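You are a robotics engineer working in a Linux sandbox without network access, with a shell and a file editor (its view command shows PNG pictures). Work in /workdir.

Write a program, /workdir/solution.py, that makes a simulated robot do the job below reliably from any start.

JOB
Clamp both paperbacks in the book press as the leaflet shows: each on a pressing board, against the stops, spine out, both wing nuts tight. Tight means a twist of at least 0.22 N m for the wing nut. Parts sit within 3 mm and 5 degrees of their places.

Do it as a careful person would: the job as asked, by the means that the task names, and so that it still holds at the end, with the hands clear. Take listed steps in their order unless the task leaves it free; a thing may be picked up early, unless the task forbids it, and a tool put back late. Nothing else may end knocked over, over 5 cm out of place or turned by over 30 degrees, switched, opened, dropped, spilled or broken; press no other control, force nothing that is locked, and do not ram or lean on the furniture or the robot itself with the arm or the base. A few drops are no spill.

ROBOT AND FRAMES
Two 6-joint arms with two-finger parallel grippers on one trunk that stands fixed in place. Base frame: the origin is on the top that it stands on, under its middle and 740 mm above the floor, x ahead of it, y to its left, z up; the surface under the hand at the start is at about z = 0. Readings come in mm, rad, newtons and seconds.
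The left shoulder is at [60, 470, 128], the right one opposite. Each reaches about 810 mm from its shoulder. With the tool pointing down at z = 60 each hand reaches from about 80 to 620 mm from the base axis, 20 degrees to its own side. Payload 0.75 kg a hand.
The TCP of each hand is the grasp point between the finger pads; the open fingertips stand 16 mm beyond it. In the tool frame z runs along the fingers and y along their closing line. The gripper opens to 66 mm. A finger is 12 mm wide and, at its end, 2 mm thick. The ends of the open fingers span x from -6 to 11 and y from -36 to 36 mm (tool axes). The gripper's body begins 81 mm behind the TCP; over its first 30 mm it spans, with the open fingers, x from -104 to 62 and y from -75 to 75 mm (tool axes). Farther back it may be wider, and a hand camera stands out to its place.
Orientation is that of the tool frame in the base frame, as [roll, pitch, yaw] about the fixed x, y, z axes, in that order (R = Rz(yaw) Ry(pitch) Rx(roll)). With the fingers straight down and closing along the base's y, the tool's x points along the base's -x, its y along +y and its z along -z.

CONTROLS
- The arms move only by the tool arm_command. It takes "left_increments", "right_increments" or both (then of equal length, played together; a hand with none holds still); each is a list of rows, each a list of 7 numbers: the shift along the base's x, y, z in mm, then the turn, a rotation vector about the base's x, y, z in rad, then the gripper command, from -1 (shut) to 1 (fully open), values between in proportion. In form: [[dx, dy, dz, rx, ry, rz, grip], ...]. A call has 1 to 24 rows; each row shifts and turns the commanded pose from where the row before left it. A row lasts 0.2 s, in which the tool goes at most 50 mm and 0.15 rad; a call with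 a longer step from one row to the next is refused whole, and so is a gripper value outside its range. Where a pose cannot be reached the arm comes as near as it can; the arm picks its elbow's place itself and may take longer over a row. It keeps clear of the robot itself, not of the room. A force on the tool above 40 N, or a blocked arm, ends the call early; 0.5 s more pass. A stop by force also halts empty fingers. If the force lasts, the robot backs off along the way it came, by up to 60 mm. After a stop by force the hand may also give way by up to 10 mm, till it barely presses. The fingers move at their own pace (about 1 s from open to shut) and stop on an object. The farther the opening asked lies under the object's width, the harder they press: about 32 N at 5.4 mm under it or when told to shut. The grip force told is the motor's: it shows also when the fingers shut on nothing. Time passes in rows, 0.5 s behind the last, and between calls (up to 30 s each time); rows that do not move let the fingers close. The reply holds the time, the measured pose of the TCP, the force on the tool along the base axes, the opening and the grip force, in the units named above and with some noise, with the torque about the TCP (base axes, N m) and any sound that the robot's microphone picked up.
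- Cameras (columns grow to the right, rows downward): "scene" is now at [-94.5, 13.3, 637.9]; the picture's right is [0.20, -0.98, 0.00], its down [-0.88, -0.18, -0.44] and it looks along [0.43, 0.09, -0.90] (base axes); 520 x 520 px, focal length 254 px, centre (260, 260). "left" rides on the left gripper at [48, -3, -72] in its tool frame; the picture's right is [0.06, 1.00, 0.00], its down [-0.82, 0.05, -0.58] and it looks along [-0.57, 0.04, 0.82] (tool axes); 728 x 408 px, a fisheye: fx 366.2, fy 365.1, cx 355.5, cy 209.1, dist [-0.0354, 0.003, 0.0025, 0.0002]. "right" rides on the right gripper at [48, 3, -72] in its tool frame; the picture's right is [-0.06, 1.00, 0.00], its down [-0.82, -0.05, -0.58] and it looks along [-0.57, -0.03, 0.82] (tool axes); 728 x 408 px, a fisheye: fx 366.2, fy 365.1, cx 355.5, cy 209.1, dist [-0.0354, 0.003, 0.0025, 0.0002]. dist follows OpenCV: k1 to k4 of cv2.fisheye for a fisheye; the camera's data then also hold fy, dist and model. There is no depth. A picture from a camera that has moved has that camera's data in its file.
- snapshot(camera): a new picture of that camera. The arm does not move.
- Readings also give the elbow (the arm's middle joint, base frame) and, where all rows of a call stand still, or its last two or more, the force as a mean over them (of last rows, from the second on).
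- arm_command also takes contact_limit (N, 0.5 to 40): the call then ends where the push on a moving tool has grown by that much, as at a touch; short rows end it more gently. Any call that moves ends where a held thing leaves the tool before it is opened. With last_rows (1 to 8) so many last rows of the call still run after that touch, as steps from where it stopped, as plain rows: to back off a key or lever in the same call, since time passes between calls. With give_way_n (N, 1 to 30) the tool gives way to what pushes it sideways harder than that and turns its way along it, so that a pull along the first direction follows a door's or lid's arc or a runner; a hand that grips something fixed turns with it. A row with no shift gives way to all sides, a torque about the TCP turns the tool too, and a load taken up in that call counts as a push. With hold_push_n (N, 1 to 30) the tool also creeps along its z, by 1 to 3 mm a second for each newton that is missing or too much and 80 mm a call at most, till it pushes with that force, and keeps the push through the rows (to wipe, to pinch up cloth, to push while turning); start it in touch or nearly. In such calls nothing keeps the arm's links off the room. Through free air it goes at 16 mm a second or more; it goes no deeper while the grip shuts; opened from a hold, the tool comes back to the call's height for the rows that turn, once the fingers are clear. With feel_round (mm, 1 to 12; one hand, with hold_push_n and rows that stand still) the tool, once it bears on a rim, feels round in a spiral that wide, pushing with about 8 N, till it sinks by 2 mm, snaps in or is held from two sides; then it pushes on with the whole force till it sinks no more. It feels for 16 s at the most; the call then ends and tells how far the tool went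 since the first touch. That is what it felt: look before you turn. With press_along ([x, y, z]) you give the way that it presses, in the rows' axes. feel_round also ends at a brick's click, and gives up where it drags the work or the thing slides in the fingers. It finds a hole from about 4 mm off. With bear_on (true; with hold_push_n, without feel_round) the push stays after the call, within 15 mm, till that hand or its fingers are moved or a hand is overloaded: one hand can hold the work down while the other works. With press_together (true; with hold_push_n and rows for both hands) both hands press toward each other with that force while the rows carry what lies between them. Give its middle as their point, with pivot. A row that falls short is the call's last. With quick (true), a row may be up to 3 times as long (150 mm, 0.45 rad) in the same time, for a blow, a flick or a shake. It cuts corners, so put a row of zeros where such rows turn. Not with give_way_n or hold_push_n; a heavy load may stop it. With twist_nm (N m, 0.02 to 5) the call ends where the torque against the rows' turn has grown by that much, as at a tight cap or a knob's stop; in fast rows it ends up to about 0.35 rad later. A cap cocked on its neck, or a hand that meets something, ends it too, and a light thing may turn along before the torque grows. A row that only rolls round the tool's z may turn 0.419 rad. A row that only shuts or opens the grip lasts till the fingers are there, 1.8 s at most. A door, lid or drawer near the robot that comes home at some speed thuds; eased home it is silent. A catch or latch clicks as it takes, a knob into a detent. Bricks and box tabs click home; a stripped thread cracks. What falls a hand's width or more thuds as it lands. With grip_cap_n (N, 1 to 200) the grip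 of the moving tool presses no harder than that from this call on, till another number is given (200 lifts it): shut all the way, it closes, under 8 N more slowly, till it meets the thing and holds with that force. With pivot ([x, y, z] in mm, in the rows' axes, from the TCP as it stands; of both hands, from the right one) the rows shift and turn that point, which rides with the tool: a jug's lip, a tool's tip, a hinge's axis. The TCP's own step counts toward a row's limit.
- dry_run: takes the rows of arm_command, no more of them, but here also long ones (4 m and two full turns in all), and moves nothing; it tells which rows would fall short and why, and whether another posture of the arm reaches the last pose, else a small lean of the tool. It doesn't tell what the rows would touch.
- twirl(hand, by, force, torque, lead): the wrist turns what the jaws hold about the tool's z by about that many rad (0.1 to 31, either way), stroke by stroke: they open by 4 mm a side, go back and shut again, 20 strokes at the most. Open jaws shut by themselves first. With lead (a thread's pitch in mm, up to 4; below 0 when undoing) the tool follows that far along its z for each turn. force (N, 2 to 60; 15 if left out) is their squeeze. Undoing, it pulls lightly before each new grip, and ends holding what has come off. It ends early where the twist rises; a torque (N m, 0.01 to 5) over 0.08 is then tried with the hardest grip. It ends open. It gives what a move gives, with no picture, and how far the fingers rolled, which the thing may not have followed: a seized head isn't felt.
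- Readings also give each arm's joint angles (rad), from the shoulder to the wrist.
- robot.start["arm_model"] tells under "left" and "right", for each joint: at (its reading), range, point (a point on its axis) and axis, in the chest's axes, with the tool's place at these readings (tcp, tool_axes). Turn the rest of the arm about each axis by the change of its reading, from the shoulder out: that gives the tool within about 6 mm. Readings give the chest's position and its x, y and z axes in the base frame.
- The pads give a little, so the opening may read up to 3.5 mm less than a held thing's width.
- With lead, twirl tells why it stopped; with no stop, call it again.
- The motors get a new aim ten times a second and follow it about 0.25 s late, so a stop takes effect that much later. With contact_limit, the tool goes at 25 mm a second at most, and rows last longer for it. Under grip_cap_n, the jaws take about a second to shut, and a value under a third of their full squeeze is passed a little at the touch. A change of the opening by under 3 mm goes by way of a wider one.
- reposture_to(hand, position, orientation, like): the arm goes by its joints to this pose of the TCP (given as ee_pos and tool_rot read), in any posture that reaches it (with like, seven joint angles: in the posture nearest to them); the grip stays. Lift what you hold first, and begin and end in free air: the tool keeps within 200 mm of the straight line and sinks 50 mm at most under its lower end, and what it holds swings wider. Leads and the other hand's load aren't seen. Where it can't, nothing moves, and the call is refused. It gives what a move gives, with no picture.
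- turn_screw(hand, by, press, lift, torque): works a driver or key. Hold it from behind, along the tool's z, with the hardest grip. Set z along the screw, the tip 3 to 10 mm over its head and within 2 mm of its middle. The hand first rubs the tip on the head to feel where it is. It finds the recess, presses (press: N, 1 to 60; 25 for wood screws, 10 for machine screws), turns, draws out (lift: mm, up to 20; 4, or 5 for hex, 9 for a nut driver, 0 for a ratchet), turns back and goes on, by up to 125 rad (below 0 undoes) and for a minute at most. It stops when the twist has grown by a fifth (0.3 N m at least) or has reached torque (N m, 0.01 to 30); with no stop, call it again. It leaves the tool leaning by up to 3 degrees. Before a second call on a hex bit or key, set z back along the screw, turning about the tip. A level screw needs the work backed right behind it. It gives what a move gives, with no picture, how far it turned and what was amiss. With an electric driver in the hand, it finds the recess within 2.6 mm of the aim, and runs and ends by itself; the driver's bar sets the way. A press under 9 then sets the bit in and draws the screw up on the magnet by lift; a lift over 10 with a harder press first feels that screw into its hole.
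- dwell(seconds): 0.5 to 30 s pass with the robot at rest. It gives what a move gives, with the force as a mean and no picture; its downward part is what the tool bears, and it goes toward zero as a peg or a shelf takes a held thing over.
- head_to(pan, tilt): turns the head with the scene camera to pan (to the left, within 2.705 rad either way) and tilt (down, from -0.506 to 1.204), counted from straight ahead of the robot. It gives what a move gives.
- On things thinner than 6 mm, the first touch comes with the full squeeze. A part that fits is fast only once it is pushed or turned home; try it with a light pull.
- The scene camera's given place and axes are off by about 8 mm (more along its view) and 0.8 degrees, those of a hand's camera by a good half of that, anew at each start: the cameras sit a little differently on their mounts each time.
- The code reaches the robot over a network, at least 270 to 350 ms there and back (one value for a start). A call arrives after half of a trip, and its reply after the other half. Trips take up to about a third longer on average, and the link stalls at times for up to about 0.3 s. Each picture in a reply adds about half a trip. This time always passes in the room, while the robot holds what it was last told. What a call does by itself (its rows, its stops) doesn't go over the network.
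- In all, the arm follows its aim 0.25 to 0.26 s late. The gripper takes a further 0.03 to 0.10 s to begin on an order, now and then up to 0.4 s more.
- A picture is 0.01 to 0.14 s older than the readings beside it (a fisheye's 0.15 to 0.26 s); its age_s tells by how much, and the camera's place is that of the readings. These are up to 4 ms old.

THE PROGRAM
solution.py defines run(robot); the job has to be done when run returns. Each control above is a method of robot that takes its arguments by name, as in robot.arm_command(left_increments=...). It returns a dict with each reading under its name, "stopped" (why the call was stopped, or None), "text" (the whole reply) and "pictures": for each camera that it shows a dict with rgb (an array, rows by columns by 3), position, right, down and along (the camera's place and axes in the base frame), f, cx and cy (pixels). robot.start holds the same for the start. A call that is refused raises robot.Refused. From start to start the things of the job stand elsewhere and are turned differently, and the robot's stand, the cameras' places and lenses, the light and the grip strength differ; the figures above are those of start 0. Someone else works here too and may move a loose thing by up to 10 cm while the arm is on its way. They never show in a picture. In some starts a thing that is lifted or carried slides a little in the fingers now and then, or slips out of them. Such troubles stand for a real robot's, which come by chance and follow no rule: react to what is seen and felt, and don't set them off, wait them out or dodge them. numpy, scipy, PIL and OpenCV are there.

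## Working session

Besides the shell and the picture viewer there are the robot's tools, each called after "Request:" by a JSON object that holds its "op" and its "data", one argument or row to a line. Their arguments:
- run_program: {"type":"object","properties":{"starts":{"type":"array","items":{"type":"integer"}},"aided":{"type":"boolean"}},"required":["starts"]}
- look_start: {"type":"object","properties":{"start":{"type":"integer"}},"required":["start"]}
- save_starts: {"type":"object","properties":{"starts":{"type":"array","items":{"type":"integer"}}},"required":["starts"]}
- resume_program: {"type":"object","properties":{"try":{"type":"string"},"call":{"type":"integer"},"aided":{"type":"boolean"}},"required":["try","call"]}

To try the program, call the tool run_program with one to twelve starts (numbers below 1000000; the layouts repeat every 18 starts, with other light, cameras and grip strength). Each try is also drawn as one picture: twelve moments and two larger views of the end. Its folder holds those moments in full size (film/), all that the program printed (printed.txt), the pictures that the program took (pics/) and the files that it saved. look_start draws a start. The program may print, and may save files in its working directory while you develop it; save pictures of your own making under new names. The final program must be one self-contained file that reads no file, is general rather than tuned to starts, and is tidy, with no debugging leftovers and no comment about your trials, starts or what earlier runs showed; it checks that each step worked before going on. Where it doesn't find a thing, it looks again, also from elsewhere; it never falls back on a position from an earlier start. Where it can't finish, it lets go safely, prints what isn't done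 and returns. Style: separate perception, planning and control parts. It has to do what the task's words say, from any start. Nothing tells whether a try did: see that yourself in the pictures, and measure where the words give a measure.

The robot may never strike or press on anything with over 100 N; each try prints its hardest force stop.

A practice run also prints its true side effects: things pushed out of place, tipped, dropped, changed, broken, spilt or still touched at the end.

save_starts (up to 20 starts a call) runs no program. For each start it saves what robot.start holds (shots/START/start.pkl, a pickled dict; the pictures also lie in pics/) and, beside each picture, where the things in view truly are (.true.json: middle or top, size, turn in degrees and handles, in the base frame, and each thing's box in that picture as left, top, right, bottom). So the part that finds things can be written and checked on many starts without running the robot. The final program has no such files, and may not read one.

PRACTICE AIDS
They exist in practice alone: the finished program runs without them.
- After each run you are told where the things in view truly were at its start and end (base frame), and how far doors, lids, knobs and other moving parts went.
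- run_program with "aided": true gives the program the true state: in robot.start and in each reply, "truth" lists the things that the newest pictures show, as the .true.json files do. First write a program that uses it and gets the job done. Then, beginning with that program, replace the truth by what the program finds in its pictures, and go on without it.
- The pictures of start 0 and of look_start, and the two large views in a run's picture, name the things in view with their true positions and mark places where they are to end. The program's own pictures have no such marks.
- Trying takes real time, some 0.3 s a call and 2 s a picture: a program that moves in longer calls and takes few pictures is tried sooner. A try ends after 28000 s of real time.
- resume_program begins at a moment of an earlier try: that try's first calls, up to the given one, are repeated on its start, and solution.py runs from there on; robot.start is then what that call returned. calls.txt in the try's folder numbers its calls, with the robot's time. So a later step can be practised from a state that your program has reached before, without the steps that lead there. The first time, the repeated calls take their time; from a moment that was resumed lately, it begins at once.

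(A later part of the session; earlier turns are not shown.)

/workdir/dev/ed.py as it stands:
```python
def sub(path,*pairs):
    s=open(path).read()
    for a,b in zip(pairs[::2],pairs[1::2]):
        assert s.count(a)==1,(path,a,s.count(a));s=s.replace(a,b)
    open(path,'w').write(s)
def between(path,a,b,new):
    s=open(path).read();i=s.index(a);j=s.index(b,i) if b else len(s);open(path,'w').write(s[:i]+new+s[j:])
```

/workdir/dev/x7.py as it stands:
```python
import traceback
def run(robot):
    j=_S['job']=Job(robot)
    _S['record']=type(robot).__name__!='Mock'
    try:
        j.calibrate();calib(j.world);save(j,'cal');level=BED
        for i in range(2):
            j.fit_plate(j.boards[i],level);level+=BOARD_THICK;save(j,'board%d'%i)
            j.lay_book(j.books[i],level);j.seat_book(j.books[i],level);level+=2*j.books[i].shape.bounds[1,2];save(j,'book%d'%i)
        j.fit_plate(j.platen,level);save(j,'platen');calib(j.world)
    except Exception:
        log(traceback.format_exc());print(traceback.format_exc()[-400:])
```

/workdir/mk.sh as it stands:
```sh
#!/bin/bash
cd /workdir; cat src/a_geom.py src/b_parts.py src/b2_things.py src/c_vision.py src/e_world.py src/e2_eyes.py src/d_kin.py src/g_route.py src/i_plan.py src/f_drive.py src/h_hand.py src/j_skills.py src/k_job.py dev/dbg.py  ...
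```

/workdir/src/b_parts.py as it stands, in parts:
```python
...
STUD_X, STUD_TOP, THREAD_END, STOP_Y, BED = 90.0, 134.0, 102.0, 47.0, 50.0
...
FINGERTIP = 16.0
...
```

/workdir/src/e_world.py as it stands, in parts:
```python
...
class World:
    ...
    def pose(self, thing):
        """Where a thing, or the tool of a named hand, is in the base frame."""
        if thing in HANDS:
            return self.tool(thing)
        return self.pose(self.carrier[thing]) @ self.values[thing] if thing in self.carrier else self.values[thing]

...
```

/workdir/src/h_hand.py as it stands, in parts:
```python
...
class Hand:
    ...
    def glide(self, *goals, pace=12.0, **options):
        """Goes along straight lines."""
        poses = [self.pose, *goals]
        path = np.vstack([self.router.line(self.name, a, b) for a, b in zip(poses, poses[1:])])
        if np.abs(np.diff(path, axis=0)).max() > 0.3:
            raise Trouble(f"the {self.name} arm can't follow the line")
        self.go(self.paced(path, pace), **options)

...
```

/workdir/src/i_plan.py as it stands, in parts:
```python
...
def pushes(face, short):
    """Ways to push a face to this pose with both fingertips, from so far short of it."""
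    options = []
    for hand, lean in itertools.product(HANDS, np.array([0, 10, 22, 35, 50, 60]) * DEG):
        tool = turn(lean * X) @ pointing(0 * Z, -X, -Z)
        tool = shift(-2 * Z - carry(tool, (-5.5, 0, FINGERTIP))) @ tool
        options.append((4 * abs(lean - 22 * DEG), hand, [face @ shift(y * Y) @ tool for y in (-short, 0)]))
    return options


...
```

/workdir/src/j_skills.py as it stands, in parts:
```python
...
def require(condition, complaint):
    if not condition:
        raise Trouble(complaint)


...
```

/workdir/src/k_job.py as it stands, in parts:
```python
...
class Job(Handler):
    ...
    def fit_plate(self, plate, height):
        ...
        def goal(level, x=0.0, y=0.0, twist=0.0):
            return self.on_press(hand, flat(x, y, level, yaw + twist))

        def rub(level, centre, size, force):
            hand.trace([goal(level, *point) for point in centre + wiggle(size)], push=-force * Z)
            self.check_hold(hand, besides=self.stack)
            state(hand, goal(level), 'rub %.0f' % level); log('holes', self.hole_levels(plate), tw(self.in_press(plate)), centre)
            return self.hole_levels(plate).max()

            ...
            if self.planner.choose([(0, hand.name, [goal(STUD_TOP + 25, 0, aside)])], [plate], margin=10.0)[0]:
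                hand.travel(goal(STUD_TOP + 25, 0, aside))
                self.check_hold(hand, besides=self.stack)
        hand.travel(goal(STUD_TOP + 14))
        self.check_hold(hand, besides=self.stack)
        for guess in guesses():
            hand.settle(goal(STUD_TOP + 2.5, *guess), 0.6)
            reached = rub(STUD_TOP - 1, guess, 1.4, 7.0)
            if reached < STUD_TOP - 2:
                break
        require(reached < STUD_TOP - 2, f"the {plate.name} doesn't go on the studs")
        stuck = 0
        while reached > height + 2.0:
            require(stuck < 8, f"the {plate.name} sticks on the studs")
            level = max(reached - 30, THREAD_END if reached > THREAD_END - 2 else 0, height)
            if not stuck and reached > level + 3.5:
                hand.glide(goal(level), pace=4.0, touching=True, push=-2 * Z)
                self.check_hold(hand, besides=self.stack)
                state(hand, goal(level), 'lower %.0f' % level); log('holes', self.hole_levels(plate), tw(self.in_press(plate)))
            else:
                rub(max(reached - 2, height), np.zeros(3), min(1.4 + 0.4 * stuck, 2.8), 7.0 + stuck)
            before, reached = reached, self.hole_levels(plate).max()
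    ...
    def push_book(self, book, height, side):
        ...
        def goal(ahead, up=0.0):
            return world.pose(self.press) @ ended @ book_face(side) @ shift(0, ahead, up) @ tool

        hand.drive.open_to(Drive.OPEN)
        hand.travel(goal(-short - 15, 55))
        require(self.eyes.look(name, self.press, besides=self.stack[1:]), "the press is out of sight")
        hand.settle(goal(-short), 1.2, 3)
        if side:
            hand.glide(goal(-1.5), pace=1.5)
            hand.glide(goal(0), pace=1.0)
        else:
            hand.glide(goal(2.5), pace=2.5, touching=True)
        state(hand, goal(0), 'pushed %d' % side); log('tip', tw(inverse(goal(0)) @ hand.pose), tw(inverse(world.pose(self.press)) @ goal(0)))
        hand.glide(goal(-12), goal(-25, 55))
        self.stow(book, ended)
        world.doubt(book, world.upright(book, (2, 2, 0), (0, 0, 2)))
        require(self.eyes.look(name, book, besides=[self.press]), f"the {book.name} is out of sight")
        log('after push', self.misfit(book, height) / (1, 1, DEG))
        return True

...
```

Request:
{"op": "run_program", "data": {
  "starts": [1,7,15]
}}

```text
start 1: the program ran to its end; ended at 479 s after 170 calls; force stops 0; side effects: none; picture: runs/016_start1/film.png
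truly, at the start (base frame, mm): press base middle [214.0, 77.0, 67.0], turned -13.0 degrees; pressing board middle [273.0, 468.0, 27.0], turned -107.0 degrees; green paperback middle [410.0, -85.0, 61.0], turned -90.0 degrees; pressing board middle [386.0, 434.0, 27.0], turned -107.0 degrees; pink paperback middle [410.0, -140.0, 61.0], turned -90.0 degrees; press platen middle [267.0, -170.0, 43.0], turned -90.0 degrees; wing nut middle [372.0, -249.0, 20.0], turned 60.0 degrees; wing nut middle [459.0, -239.0, 20.0], turned -152.0 degrees; press parts holder middle [355.0, -170.0, 15.0], turned -90.0 degrees; book press leaflet middle [622.0, 133.0, 133.0], turned -91.0 degrees; chalk packet middle [680.0, -335.0, 70.0], turned -93.0 degrees; eraser packet middle [680.0, -335.0, 42.0], turned -88.0 degrees; staple packet middle [680.0, -335.0, 14.0], turned -91.0 degrees; book pocket packet middle [660.0, -455.0, 85.0], turned -88.0 degrees; carbon paper packet middle [660.0, -455.0, 51.0], turned -91.0 degrees; board rest middle [329.0, 451.0, 11.0], turned -107.0 degrees
truly, at the end (base frame, mm): press base middle [214.0, 77.0, 67.0], turned -13.0 degrees; pressing board middle [273.0, 468.0, 27.0], turned -107.0 degrees; green paperback middle [211.0, 72.0, 69.0], turned -47.0 degrees; pressing board middle [214.0, 77.0, 55.0], turned 167.0 degrees; pink paperback middle [410.0, -140.0, 61.0], turned -90.0 degrees; press platen middle [267.0, -170.0, 43.0], turned -90.0 degrees; wing nut middle [372.0, -249.0, 20.0], turned 60.0 degrees; wing nut middle [459.0, -239.0, 20.0], turned -152.0 degrees; press parts holder middle [355.0, -170.0, 15.0], turned -90.0 degrees; board rest middle [329.0, 451.0, 11.0], turned -107.0 degrees

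  File "solution.py", line 1854, in run
    j.lay_book(j.books[i],level);j.seat_book(j.books[i],level);level+=2*j.books[i].shape.bounds[1,2];save(j,'book%d'%i)
                                 ~~~~~~~~~~~^^^^^^^^^^^^^^^^^^
  File "solution.py", line 1764, in seat_book
    raise Trouble(f"the {book.name} doesn't come to its place")
<run_path>.Trouble: the green paperback doesn't come to its place

start 7: the program ran to its end; ended at 256 s after 88 calls; force stops 0; side effects: press base is still touched; press board is still touched; picture: runs/016_start7/film.png
truly, at the start (base frame, mm): press base middle [238.0, 77.0, 67.0], turned -21.0 degrees; pressing board middle [277.0, 488.0, 27.0], turned -127.0 degrees; green paperback middle [410.0, -85.0, 61.0], turned -90.0 degrees; pressing board middle [371.0, 416.0, 27.0], turned -127.0 degrees; pink paperback middle [410.0, -140.0, 61.0], turned -90.0 degrees; press platen middle [267.0, -170.0, 43.0], turned -90.0 degrees; wing nut middle [373.0, -268.0, 20.0], turned 86.0 degrees; wing nut middle [418.0, -261.0, 20.0], turned -51.0 degrees; press parts holder middle [355.0, -170.0, 15.0], turned -90.0 degrees; book press leaflet middle [600.0, 180.0, 133.0], turned -89.0 degrees; board rest middle [324.0, 452.0, 11.0], turned -127.0 degrees
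truly, at the end (base frame, mm): press base middle [238.0, 77.0, 67.0], turned -21.0 degrees; pressing board middle [277.0, 488.0, 27.0], turned -127.0 degrees; green paperback middle [410.0, -85.0, 61.0], turned -90.0 degrees; pressing board middle [239.0, 77.0, 59.0], turned -21.0 degrees; pink paperback middle [410.0, -140.0, 61.0], turned -90.0 degrees; press platen middle [267.0, -170.0, 43.0], turned -90.0 degrees; wing nut middle [373.0, -268.0, 20.0], turned 86.0 degrees; wing nut middle [418.0, -261.0, 20.0], turned -51.0 degrees; press parts holder middle [355.0, -170.0, 15.0], turned -90.0 degrees; board rest middle [324.0, 452.0, 11.0], turned -127.0 degrees; book press leaflet middle [600.0, 180.0, 133.0], turned -89.0 degrees
(j.boards[i],level);level+=BOARD_THICK;save(j,'board%d'%i)
    ~~~~~~~~~~~^^^^^^^^^^^^^^^^^^^
  File "solution.py", line 1669, in fit_plate
    require(stuck < 8, f"the {plate.name} sticks on the studs")
    ~~~~~~~^^^^^^^^^^^^^^^^^^^^^^^^^^^^^^^^^^^^^^^^^^^^^^^^^^^^
  File "solution.py", line 1455, in require
    raise Trouble(complaint)
<run_path>.Trouble: the pressing board sticks on the studs

start 15: the program ran to its end; ended at 495 s after 185 calls; force stops 0; side effects: none; picture: runs/016_start15/film.png
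truly, at the start (base frame, mm): press base middle [229.0, 105.0, 67.0], turned 28.0 degrees; pressing board middle [277.0, 433.0, 27.0], turned -76.0 degrees; green paperback middle [410.0, -85.0, 61.0], turned -90.0 degrees; pressing board middle [392.0, 461.0, 27.0], turned -76.0 degrees; pink paperback middle [410.0, -140.0, 61.0], turned -90.0 degrees; press platen middle [267.0, -170.0, 43.0], turned -90.0 degrees; wing nut middle [355.0, -204.0, 20.0], turned 68.0 degrees; wing nut middle [477.0, -198.0, 20.0], turned 35.0 degrees; book press leaflet middle [612.0, 133.0, 133.0], turned -90.0 degrees; press parts holder middle [355.0, -170.0, 15.0], turned -90.0 degrees; board rest middle [334.0, 447.0, 11.0], turned -76.0 degrees
truly, at the end (base frame, mm): press base middle [229.0, 105.0, 67.0], turned 28.0 degrees; pressing board middle [277.0, 433.0, 27.0], turned -76.0 degrees; green paperback middle [233.0, 101.0, 69.0], turned -62.0 degrees; pressing board middle [230.0, 105.0, 55.0], turned -152.0 degrees; pink paperback middle [410.0, -140.0, 61.0], turned -90.0 degrees; press platen middle [267.0, -170.0, 43.0], turned -90.0 degrees; wing nut middle [355.0, -204.0, 20.0], turned 68.0 degrees; wing nut middle [477.0, -198.0, 20.0], turned 35.0 degrees; book press leaflet middle [612.0, 133.0, 133.0], turned -90.0 degrees; board rest middle [334.0, 447.0, 11.0], turned -76.0 degrees; press parts holder middle [355.0, -170.0, 15.0], turned -90.0 degrees

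  File "solution.py", line 1854, in run
    j.lay_book(j.books[i],level);j.seat_book(j.books[i],level);level+=2*j.books[i].shape.bounds[1,2];save(j,'book%d'%i)
                                 ~~~~~~~~~~~^^^^^^^^^^^^^^^^^^
  File "solution.py", line 1764, in seat_book
    raise Trouble(f"the {book.name} doesn't come to its place")
<run_path>.Trouble: the green paperback doesn't come to its place
```

```bash
cd /workdir && for s in 1 15; do echo == $s; grep -E "laid|after push|pushed|tip|stood|lowered" runs/016_start$s/log.txt | cut -c1-170; done; echo == 7;  grep -E "rub|holes|lower" runs/016_start7/log.txt | cut -c1-170
```

```text
== 1
[ 95] stood right at [200.2  35.8 140.3] err [-1.5 -0.4  0.7] [ 0.1 -0.3  0.4] F [-0.9 -0.8  3.8] T [-0.12  0.19  0.22] gap 19.5 32.6
[100] lowered right at [197.9  23.5  81.4] err [0.5 0.6 0.3] [ 0.2 -0.2  0.1] F [-4.9 -9.9  3.2] T [ 0.03 -0.38 -0.28] gap 66.0 0.1
[103] laid [ -2.3 -18.1  -0.6   0.3   0.8   2.1]
[107] pushed 0 right at [197.6   9.9  78.2] err [ 1.1  0.3 -1.7] [-0.2  0.2 -0.2] F [ -3.6 -14.1  -1.6] T [ 0.35 -0.04  0.02] gap 66.0 0.1
[107] tip [ 0.2 -1.   1.8 -0.1  0.2  0.3] [  -2.3  -69.1   79.8 -115.2  115.2   22.4]
[109] after push [-3.  -0.9 -0.2]
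[117] pushed -1 left at [129.6  89.6  78.2] err [-0.6  0.3 -1.5] [ 0.1 -0.1 -0.4] F [-1.5  1.8 -5. ] T [0.27 0.04 0.15] gap 65.4 0.2
[117] tip [ 1.2  0.2  1.2  0.  -0.1  0.4] [-85.1  -6.4  79.8  -0.  158.   -0. ]
[119] after push [-3.  -0.9 -0.5]
[124] pushed 0 right at [197.4  10.7  78.8] err [ 1.3  0.8 -1.2] [-0.2 -0.   0.4] F [ -4.8 -16.5  -1.9] T [ 0.36 -0.16  0.02] gap 66.0 0.1
[124] tip [-0.5 -1.1  1.5 -0.1  0.2 -0.4] [  -3.   -69.1   79.8 -115.2  115.2   22.4]
[126] after push [-2.  -0.3  0.3]
[132] pushed -1 left at [129.8  89.9  78.2] err [-0.6 -0.2 -1.6] [ 0.1  0.  -0. ] F [-1.6  2.6 -6.5] T [ 0.13 -0.13  0.06] gap 65.4 0.0
[132] tip [ 1.1 -0.3  1.3 -0.   0.   0.1] [-85.1  -5.8  79.8  -0.  158.   -0. ]
[134] after push [-2.1 -0.3 -0. ]
[141] pushed 0 right at [198.   10.9  83.8] err [1.1 1.  3.7] [0.  0.1 0.2] F [ -3.7 -15.5   0.2] T [ 0.24 -0.2   0.04] gap 66.0 0.1
[141] tip [-2.5 -0.9 -3.  -0.2  0.  -0.1] [  -2.1  -69.1   79.8 -115.2  115.2   22.4]
[143] after push [-1.8 -0.1  0.2]
[151] pushed -1 left at [130.2  90.8  80.5] err [-0.1  0.3  0.6] [-0.1 -0.1 -0.2] F [-0.3 14.1 -1.1] T [-0.1  -0.09 -0.06] gap 65.4 0.0
[151] tip [-0.   0.3 -0.6  0.2 -0.1  0.2] [-85.1  -5.6  79.8  -0.  158.    0. ]
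[153] after push [-2.1 -0.4 -0.1]
[159] pushed 0 right at [196.7  10.9  79.1] err [-0.1  1.  -1.1] [ 0.1  0.3 -0.4] F [ -3.5 -13.3  -1.4] T [ 0.42 -0.08 -0.03] gap 66.0 0.1
[159] tip [-0.5  0.3  1.4 -0.1 -0.   0.5] [  -2.1  -69.1   79.8 -115.2  115.2   22.4]
[161] after push [-1.7 -0.1  0.2]
[168] pushed -1 left at [130.4  89.8  80.7] err [ 0.1 -0.7  0.8] [-0.   0.4 -0. ] F [-1.5 -2.7 -3.5] T [0.35 0.02 0.21] gap 65.4 0.0
[168] tip [-0.6 -0.7 -0.6  0.1  0.4 -0. ] [-85.1  -5.6  79.8  -0.  158.    0. ]
[170] after push [-1.8 -0.3 -0.1]
== 15
[102] stood right at [255.1  59.3 132.4] err [1.  0.3 2.2] [ 0.2 -0.2 -0.1] F [2.1 2.5 3.7] T [-0.18 -0.02  0.04] gap 19.6 33.4
[105] lowered right at [257.9  53.3  85.2] err [-0.4  0.2  0.4] [ 0.1  0.1 -0.2] F [4.  3.4 5.6] T [-0.13  0.11  0.35] gap 66.1 0.0
[108] laid [  3.7 -17.9  -0.7   0.3   0.4   0.8]
[113] pushed 0 right at [264.3  45.3  77. ] err [-1.4 -0.3 -2.7] [-0.5  0.3 -0.1] F [-11.3 -20.8  -2.7] T [ 0.33 -0.13 -0.14] gap 66.1 0.0
[113] tip [ 0.7  1.4  2.6 -0.5  0.3  0.3] [   3.7  -69.1   79.8 -115.2  115.2   22.4]
[115] after push [ 3.6 -0.7 -0.3]
[124] pushed 1 left at [307.4 139.8  77.2] err [-0.8  0.5 -2.4] [0.2 0.2 0.3] F [ 12.6 -10.6  -2.4] T [ 0.2   0.11 -0.13] gap 65.7 0.3
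[124] tip [ 0.4 -0.8  2.4  0.1 -0.1 -0.3] [  85.1   -6.2   79.8 -176.7    0.    34.3]
[126] after push [ 2.9 -0.7  0.2]
[134] pushed 0 right at [265.6  46.7  85.1] err [1.2 1.2 5.4] [ 0.2 -0.4 -0. ] F [-10.1 -21.6  -3.3] T [ 0.32 -0.14 -0.1 ] gap 66.1 0.1
[134] tip [-2.5 -1.6 -4.8  0.4  0.  -0.1] [   2.9  -69.1   79.8 -115.2  115.2   22.4]
[136] after push [ 2.6 -0.1 -0.3]
[143] pushed 1 left at [307.4 140.3  78.6] err [-0.2  0.4 -1. ] [-0.   0.2  0.3] F [ 1.1 -1.1 -6.8] T [-0.25 -0.18  0.1 ] gap 65.7 0.1
[143] tip [ 0.4 -0.4  0.9 -0.  -0.2 -0.4] [  85.1   -5.6   79.8 -176.7    0.    34.3]
[145] after push [ 2.4 -0.2 -0.1]
[153] pushed 0 right at [263.9  45.7  79.1] err [ 0.3  0.4 -0.7] [-0.1  0.1  0.1] F [-11.5 -21.1  -2.5] T [ 0.32 -0.12 -0.11] gap 66.1 0.1
[153] tip [ 0.1 -0.4  0.7 -0.1  0.  -0. ] [   2.4  -69.1   79.8 -115.2  115.2   22.4]
[155] after push [ 2.6 -0.2 -0.2]
[162] pushed 1 left at [307.3 140.2  76.3] err [-0.2  0.4 -3.2] [0.5 0.3 0.5] F [ 6.4 -5.2 -5.2] T [-0.13 -0.24  0.06] gap 65.7 0.1
[162] tip [ 1.3 -0.4  3.   0.4 -0.1 -0.6] [  85.1   -5.7   79.8 -176.7    0.    34.3]
[164] after push [ 2.5 -0.2 -0.1]
[172] pushed 0 right at [261.2  45.7  81.4] err [-2.4  0.3  1.6] [-0.3 -0.3  0.1] F [ -9.7 -21.6  -2.4] T [ 0.35 -0.13 -0.14] gap 66.1 0.1
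[172] tip [-1.9  2.  -1.   0.1  0.4 -0.2] [   2.5  -69.1   79.8 -115.2  115.2   22.4]
[174] after push [ 2.6 -0.2 -0.2]
[183] pushed 1 left at [306.8 139.7  80.1] err [-0.6 -0.2  0.6] [-0.  -0.1 -0.3] F [11.5 -9.9 -3.7] T [-0.2  -0.22  0.17] gap 65.7 0.0
[183] tip [-0.8 -0.1 -0.3  0.   0.1  0.3] [  85.1   -5.7   79.8 -176.7    0.    34.3]
[185] after push [ 2.4 -0.3 -0.1]
== 7
[ 58] rub 133 left at [155.2 106.7 143.7] err [-0.4 -1.  -1.3] [-0.1  0.  -0.5] F [-2.  13.2 -4.4] T [-0.37 -0.24  0.03] gap 39.7 27.9
[ 58] holes [131.7 131.8] [ -0.   -1.9 131.7  -0.1  -0.   -0.5] [0. 0. 0.]
[ 60] lower 102 left at [156.1 106.4 118.5] err [-1.3 -1.1  4.8] [-2.1 -8.4 -0.7] F [-0.2  2.1 12. ] T [0.44 0.03 0.  ] gap 39.7 27.5
[ 60] holes [106.4 133.2] [ -0.   -2.3 119.8   1.   -8.6  -0.6]
[ 62] rub 131 left at [156.2 107.1 137.1] err [-1.  -0.2 -5.8] [ 0.3 -0.  -0.5] F [-3.1  7.9 -2.6] T [-0.24 -0.16  0.07] gap 39.7 27.4
[ 62] holes [125.4 125.2] [ -0.9  -1.2 125.3   0.3   0.1  -0.5] [0. 0. 0.]
[ 64] lower 102 left at [157.9 105.9 116.3] err [ 0.4 -1.5  2.6] [-0.  -0.3 -0.4] F [0.8 1.7 9.8] T [ 0.5   0.13 -0.04] gap 39.7 27.8
[ 64] holes [104.6 105.4] [  1.   -1.8 105.    0.1  -0.3  -0.4]
[ 66] rub 103 left at [157.6 106.3 112.7] err [ 0.1 -1.1 -2.5] [ 0.  -0.  -0.4] F [-3.3  7.  -1.4] T [-0.13 -0.06  0.05] gap 39.7 28.1
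[ 66] holes [100.9 101. ] [  0.5  -1.6 101.    0.   -0.   -0.4] [0. 0. 0.]
[ 68] rub 99 left at [156.7 106.7 107.5] err [-0.8 -0.6 -3.3] [ 0.1 -0.1 -0.2] F [-3.6 11.7 -3.7] T [-0.26  0.05  0.04] gap 39.7 27.4
[ 68] holes [95.7 95.7] [-0.6 -1.2 95.7  0.1 -0.  -0.2] [0. 0. 0.]
[ 70] lower 66 left at [158.  106.2  79.4] err [ 0.1 -1.2  1.9] [ 0.1 -0.3 -0.3] F [0.8 0.8 7.9] T [0.51 0.1  0.03] gap 39.7 27.7
[ 70] holes [67.6 68.4] [ 0.6 -1.5 68.   0.2 -0.2 -0.3]
[ 72] lower 50 left at [158.  106.2  65.5] err [ 0.  -1.2  3.7] [-0.1 -0.1 -0.4] F [ 0.4 -0.9 18.8] T [ 0.96  0.09 -0.07] gap 39.7 27.6
[ 72] holes [53.6 54.2] [ 0.5 -1.7 53.9 -0.1 -0.2 -0.4]
[ 74] lower 50 left at [157.9 106.2  65.5] err [-0.  -1.2  3.7] [-0.2 -0.1 -0.4] F [ 0.1  0.2 18.3] T [ 0.94  0.05 -0.1 ] gap 39.7 28.4
[ 74] holes [53.6 54.2] [ 0.4 -1.7 53.9 -0.2 -0.2 -0.3]
[ 76] rub 52 left at [158.2 106.2  65.5] err [ 0.2 -1.2  1.5] [-0.3 -0.2 -0.1] F [-3.1 13.7  5.7] T [-0.13  0.    0.08] gap 39.7 27.6
[ 76] holes [53.7 54.5] [ 0.7 -1.3 54.1 -0.2 -0.3 -0.1] [0. 0. 0.]
[ 78] rub 52 left at [157.9 106.4  65.6] err [-0.1 -1.1  1.3] [-0.4 -0.1 -0.2] F [-3.2  9.5  9.5] T [ 0.07 -0.16  0.08] gap 39.7 27.4
[ 78] holes [53.7 54.3] [ 0.4 -1.3 54.  -0.3 -0.2 -0.2] [0. 0. 0.]
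[ 80] rub 52 left at [157.9 106.4  65.3] err [-0.1 -1.1  1.2] [-0.4 -0.  -0.1] F [-2.7 12.2  7.3] T [-0.03 -0.12  0.09] gap 39.7 28.0
[ 80] holes [53.5 54. ] [ 0.4 -1.2 53.7 -0.4 -0.1 -0.1] [0. 0. 0.]
[ 82] rub 52 left at [158.2 106.4  65.5] err [ 0.2 -1.   1.7] [-0.6 -0.1 -0.1] F [-3.4 11.4  5.4] T [-0.13 -0.02  0.15] gap 39.7 28.2
[ 82] holes [53.6 54.5] [ 0.6 -1.1 54.  -0.5 -0.3 -0.1] [0. 0. 0.]
[ 84] rub 52 left at [158.1 106.4  65.7] err [ 0.1 -1.   1.5] [-0.5 -0.  -0.1] F [-2.6  6.9  6.5] T [-0.16 -0.04  0.13] gap 39.7 28.2
[ 84] holes [53.9 54.4] [ 0.5 -1.1 54.2 -0.4 -0.2 -0.1] [0. 0. 0.]
[ 86] rub 52 left at [158.1 106.8  65.4] err [ 0.1 -0.6  1.2] [-0.6 -0.1 -0.1] F [-3.3  8.5  6.7] T [-0.12 -0.04  0.05] gap 39.7 27.8
[ 86] holes [53.6 54.7] [ 0.4 -0.9 54.1 -0.5 -0.3 -0.1] [0. 0. 0.]
[ 88] rub 53 left at [158.2 107.1  65.6] err [ 0.2 -0.3  1.2] [-0.5 -0.2 -0. ] F [-2.6 10.8  6.9] T [-0.09 -0.01  0.04] gap 39.7 27.5
[ 88] holes [53.8 55. ] [ 0.4 -0.3 54.4 -0.4 -0.4 -0. ] [0. 0. 0.]
```

```bash
cd /workdir && python - <<'E'
import sys;sys.path.insert(0,'dev')
from ed import *
sub('src/i_plan.py','(-5.5, 0, FINGERTIP)','(-3, 0, FINGERTIP)')
sub('src/k_job.py','hand.glide(goal(2.5), pace=2.5, touching=True)','hand.glide(goal(1.0), pace=2.5, touching=True)',
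'''            if reached < STUD_TOP - 2:
                break
        require(reached < STUD_TOP - 2, f"the {plate.name} doesn't go on the studs")
        stuck = 0
        while reached > height + 2.0:
''','''            if STUD_TOP - 5 < reached < STUD_TOP - 1:
                reached = rub(STUD_TOP - 5, guess, 1.4, 7.0)
            if reached < STUD_TOP - 5:
                break
        require(reached < STUD_TOP - 5, f"the {plate.name} doesn't go on the studs")
        stuck = 0
        while reached > height + 2.0 and hand.pose[2, 3] - FINGERTIP > BED + 1.0:
''')
E
./mk.sh dev/x7.py
```

```text
(no output)
```

Request:
{"op": "run_program", "data": {
  "starts": [1,7,15]
}}

```text
start 1: the program ran to its end; ended at 440 s after 161 calls; force stops 0; side effects: press board is still touched; picture: runs/017_start1/film.png
truly, at the start (base frame, mm): press base middle [214.0, 77.0, 67.0], turned -13.0 degrees; pressing board middle [273.0, 468.0, 27.0], turned -107.0 degrees; green paperback middle [410.0, -85.0, 61.0], turned -90.0 degrees; pressing board middle [386.0, 434.0, 27.0], turned -107.0 degrees; pink paperback middle [410.0, -140.0, 61.0], turned -90.0 degrees; press platen middle [267.0, -170.0, 43.0], turned -90.0 degrees; wing nut middle [372.0, -249.0, 20.0], turned 60.0 degrees; wing nut middle [459.0, -239.0, 20.0], turned -152.0 degrees; press parts holder middle [355.0, -170.0, 15.0], turned -90.0 degrees; book press leaflet middle [622.0, 133.0, 133.0], turned -91.0 degrees; chalk packet middle [680.0, -335.0, 70.0], turned -93.0 degrees; eraser packet middle [680.0, -335.0, 42.0], turned -88.0 degrees; staple packet middle [680.0, -335.0, 14.0], turned -91.0 degrees; book pocket packet middle [660.0, -455.0, 85.0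], turned -88.0 degrees; carbon paper packet middle [660.0, -455.0, 51.0], turned -91.0 degrees; board rest middle [329.0, 451.0, 11.0], turned -107.0 degrees
truly, at the end (base frame, mm): press base middle [214.0, 77.0, 67.0], turned -13.0 degrees; pressing board middle [214.0, 78.0, 84.0], turned 167.0 degrees; green paperback middle [214.0, 71.0, 69.0], turned 106.0 degrees; pressing board middle [215.0, 78.0, 55.0], turned 167.0 degrees; pink paperback middle [410.0, -140.0, 61.0], turned -90.0 degrees; press platen middle [267.0, -170.0, 43.0], turned -90.0 degrees; wing nut middle [372.0, -249.0, 20.0], turned 60.0 degrees; wing nut middle [459.0, -239.0, 20.0], turned -152.0 degrees; press parts holder middle [355.0, -170.0, 15.0], turned -90.0 degrees; board rest middle [329.0, 451.0, 11.0], turned -107.0 degrees
(j.boards[i],level);level+=BOARD_THICK;save(j,'board%d'%i)
    ~~~~~~~~~~~^^^^^^^^^^^^^^^^^^^
  File "solution.py", line 1671, in fit_plate
    require(stuck < 8, f"the {plate.name} sticks on the studs")
    ~~~~~~~^^^^^^^^^^^^^^^^^^^^^^^^^^^^^^^^^^^^^^^^^^^^^^^^^^^^
  File "solution.py", line 1455, in require
    raise Trouble(complaint)
<run_path>.Trouble: the pressing board sticks on the studs

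start 7: the program ran to its end; ended at 773 s after 299 calls; force stops 0; side effects: none; picture: runs/017_start7/film.png
truly, at the start (base frame, mm): press base middle [238.0, 77.0, 67.0], turned -21.0 degrees; pressing board middle [277.0, 488.0, 27.0], turned -127.0 degrees; green paperback middle [410.0, -85.0, 61.0], turned -90.0 degrees; pressing board middle [371.0, 416.0, 27.0], turned -127.0 degrees; pink paperback middle [410.0, -140.0, 61.0], turned -90.0 degrees; press platen middle [267.0, -170.0, 43.0], turned -90.0 degrees; wing nut middle [373.0, -268.0, 20.0], turned 86.0 degrees; wing nut middle [418.0, -261.0, 20.0], turned -51.0 degrees; press parts holder middle [355.0, -170.0, 15.0], turned -90.0 degrees; book press leaflet middle [600.0, 180.0, 133.0], turned -89.0 degrees; board rest middle [324.0, 452.0, 11.0], turned -127.0 degrees
truly, at the end (base frame, mm): press base middle [238.0, 77.0, 67.0], turned -21.0 degrees; pressing board middle [238.0, 76.0, 55.0], turned -21.0 degrees; green paperback middle [234.0, 73.0, 69.0], turned -35.0 degrees; pressing board middle [239.0, 77.0, 83.0], turned 159.0 degrees; pink paperback middle [235.0, 72.0, 96.0], turned -37.0 degrees; press platen middle [237.0, 79.0, 126.0], turned 159.0 degrees; wing nut middle [373.0, -268.0, 20.0], turned 86.0 degrees; wing nut middle [418.0, -261.0, 20.0], turned -51.0 degrees; press parts holder middle [355.0, -170.0, 15.0], turned -90.0 degrees; book press leaflet middle [600.0, 180.0, 133.0], turned -89.0 degrees; board rest middle [324.0, 452.0, 11.0], turned -127.0 degrees

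start 15: the program ran to its end; ended at 576 s after 233 calls; force stops 0; side effects: none; picture: runs/017_start15/film.png
truly, at the start (base frame, mm): press base middle [229.0, 105.0, 67.0], turned 28.0 degrees; pressing board middle [277.0, 433.0, 27.0], turned -76.0 degrees; green paperback middle [410.0, -85.0, 61.0], turned -90.0 degrees; pressing board middle [392.0, 461.0, 27.0], turned -76.0 degrees; pink paperback middle [410.0, -140.0, 61.0], turned -90.0 degrees; press platen middle [267.0, -170.0, 43.0], turned -90.0 degrees; wing nut middle [355.0, -204.0, 20.0], turned 68.0 degrees; wing nut middle [477.0, -198.0, 20.0], turned 35.0 degrees; book press leaflet middle [612.0, 133.0, 133.0], turned -90.0 degrees; press parts holder middle [355.0, -170.0, 15.0], turned -90.0 degrees; board rest middle [334.0, 447.0, 11.0], turned -76.0 degrees
truly, at the end (base frame, mm): press base middle [229.0, 105.0, 67.0], turned 28.0 degrees; pressing board middle [229.0, 106.0, 83.0], turned 28.0 degrees; green paperback middle [232.0, 100.0, 69.0], turned -62.0 degrees; pressing board middle [229.0, 106.0, 55.0], turned -152.0 degrees; pink paperback middle [233.0, 99.0, 96.0], turned -62.0 degrees; press platen middle [267.0, -170.0, 43.0], turned -90.0 degrees; wing nut middle [355.0, -204.0, 20.0], turned 68.0 degrees; wing nut middle [477.0, -198.0, 20.0], turned 35.0 degrees; board rest middle [334.0, 447.0, 11.0], turned -76.0 degrees
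         ~~~~~~~~~~^^^^^^^^^^^^^^^^^^^^^^^^^^^^^^^^^^^^^^^^^^^^^^^^^^^^^^^^^^^^^^^^^
  File "solution.py", line 1548, in fetch
    require(leg, f"no hand can bring the {thing.name} to its place")
    ~~~~~~~^^^^^^^^^^^^^^^^^^^^^^^^^^^^^^^^^^^^^^^^^^^^^^^^^^^^^^^^^
  File "solution.py", line 1455, in require
    raise Trouble(complaint)
<run_path>.Trouble: no hand can bring the platen to its place
```

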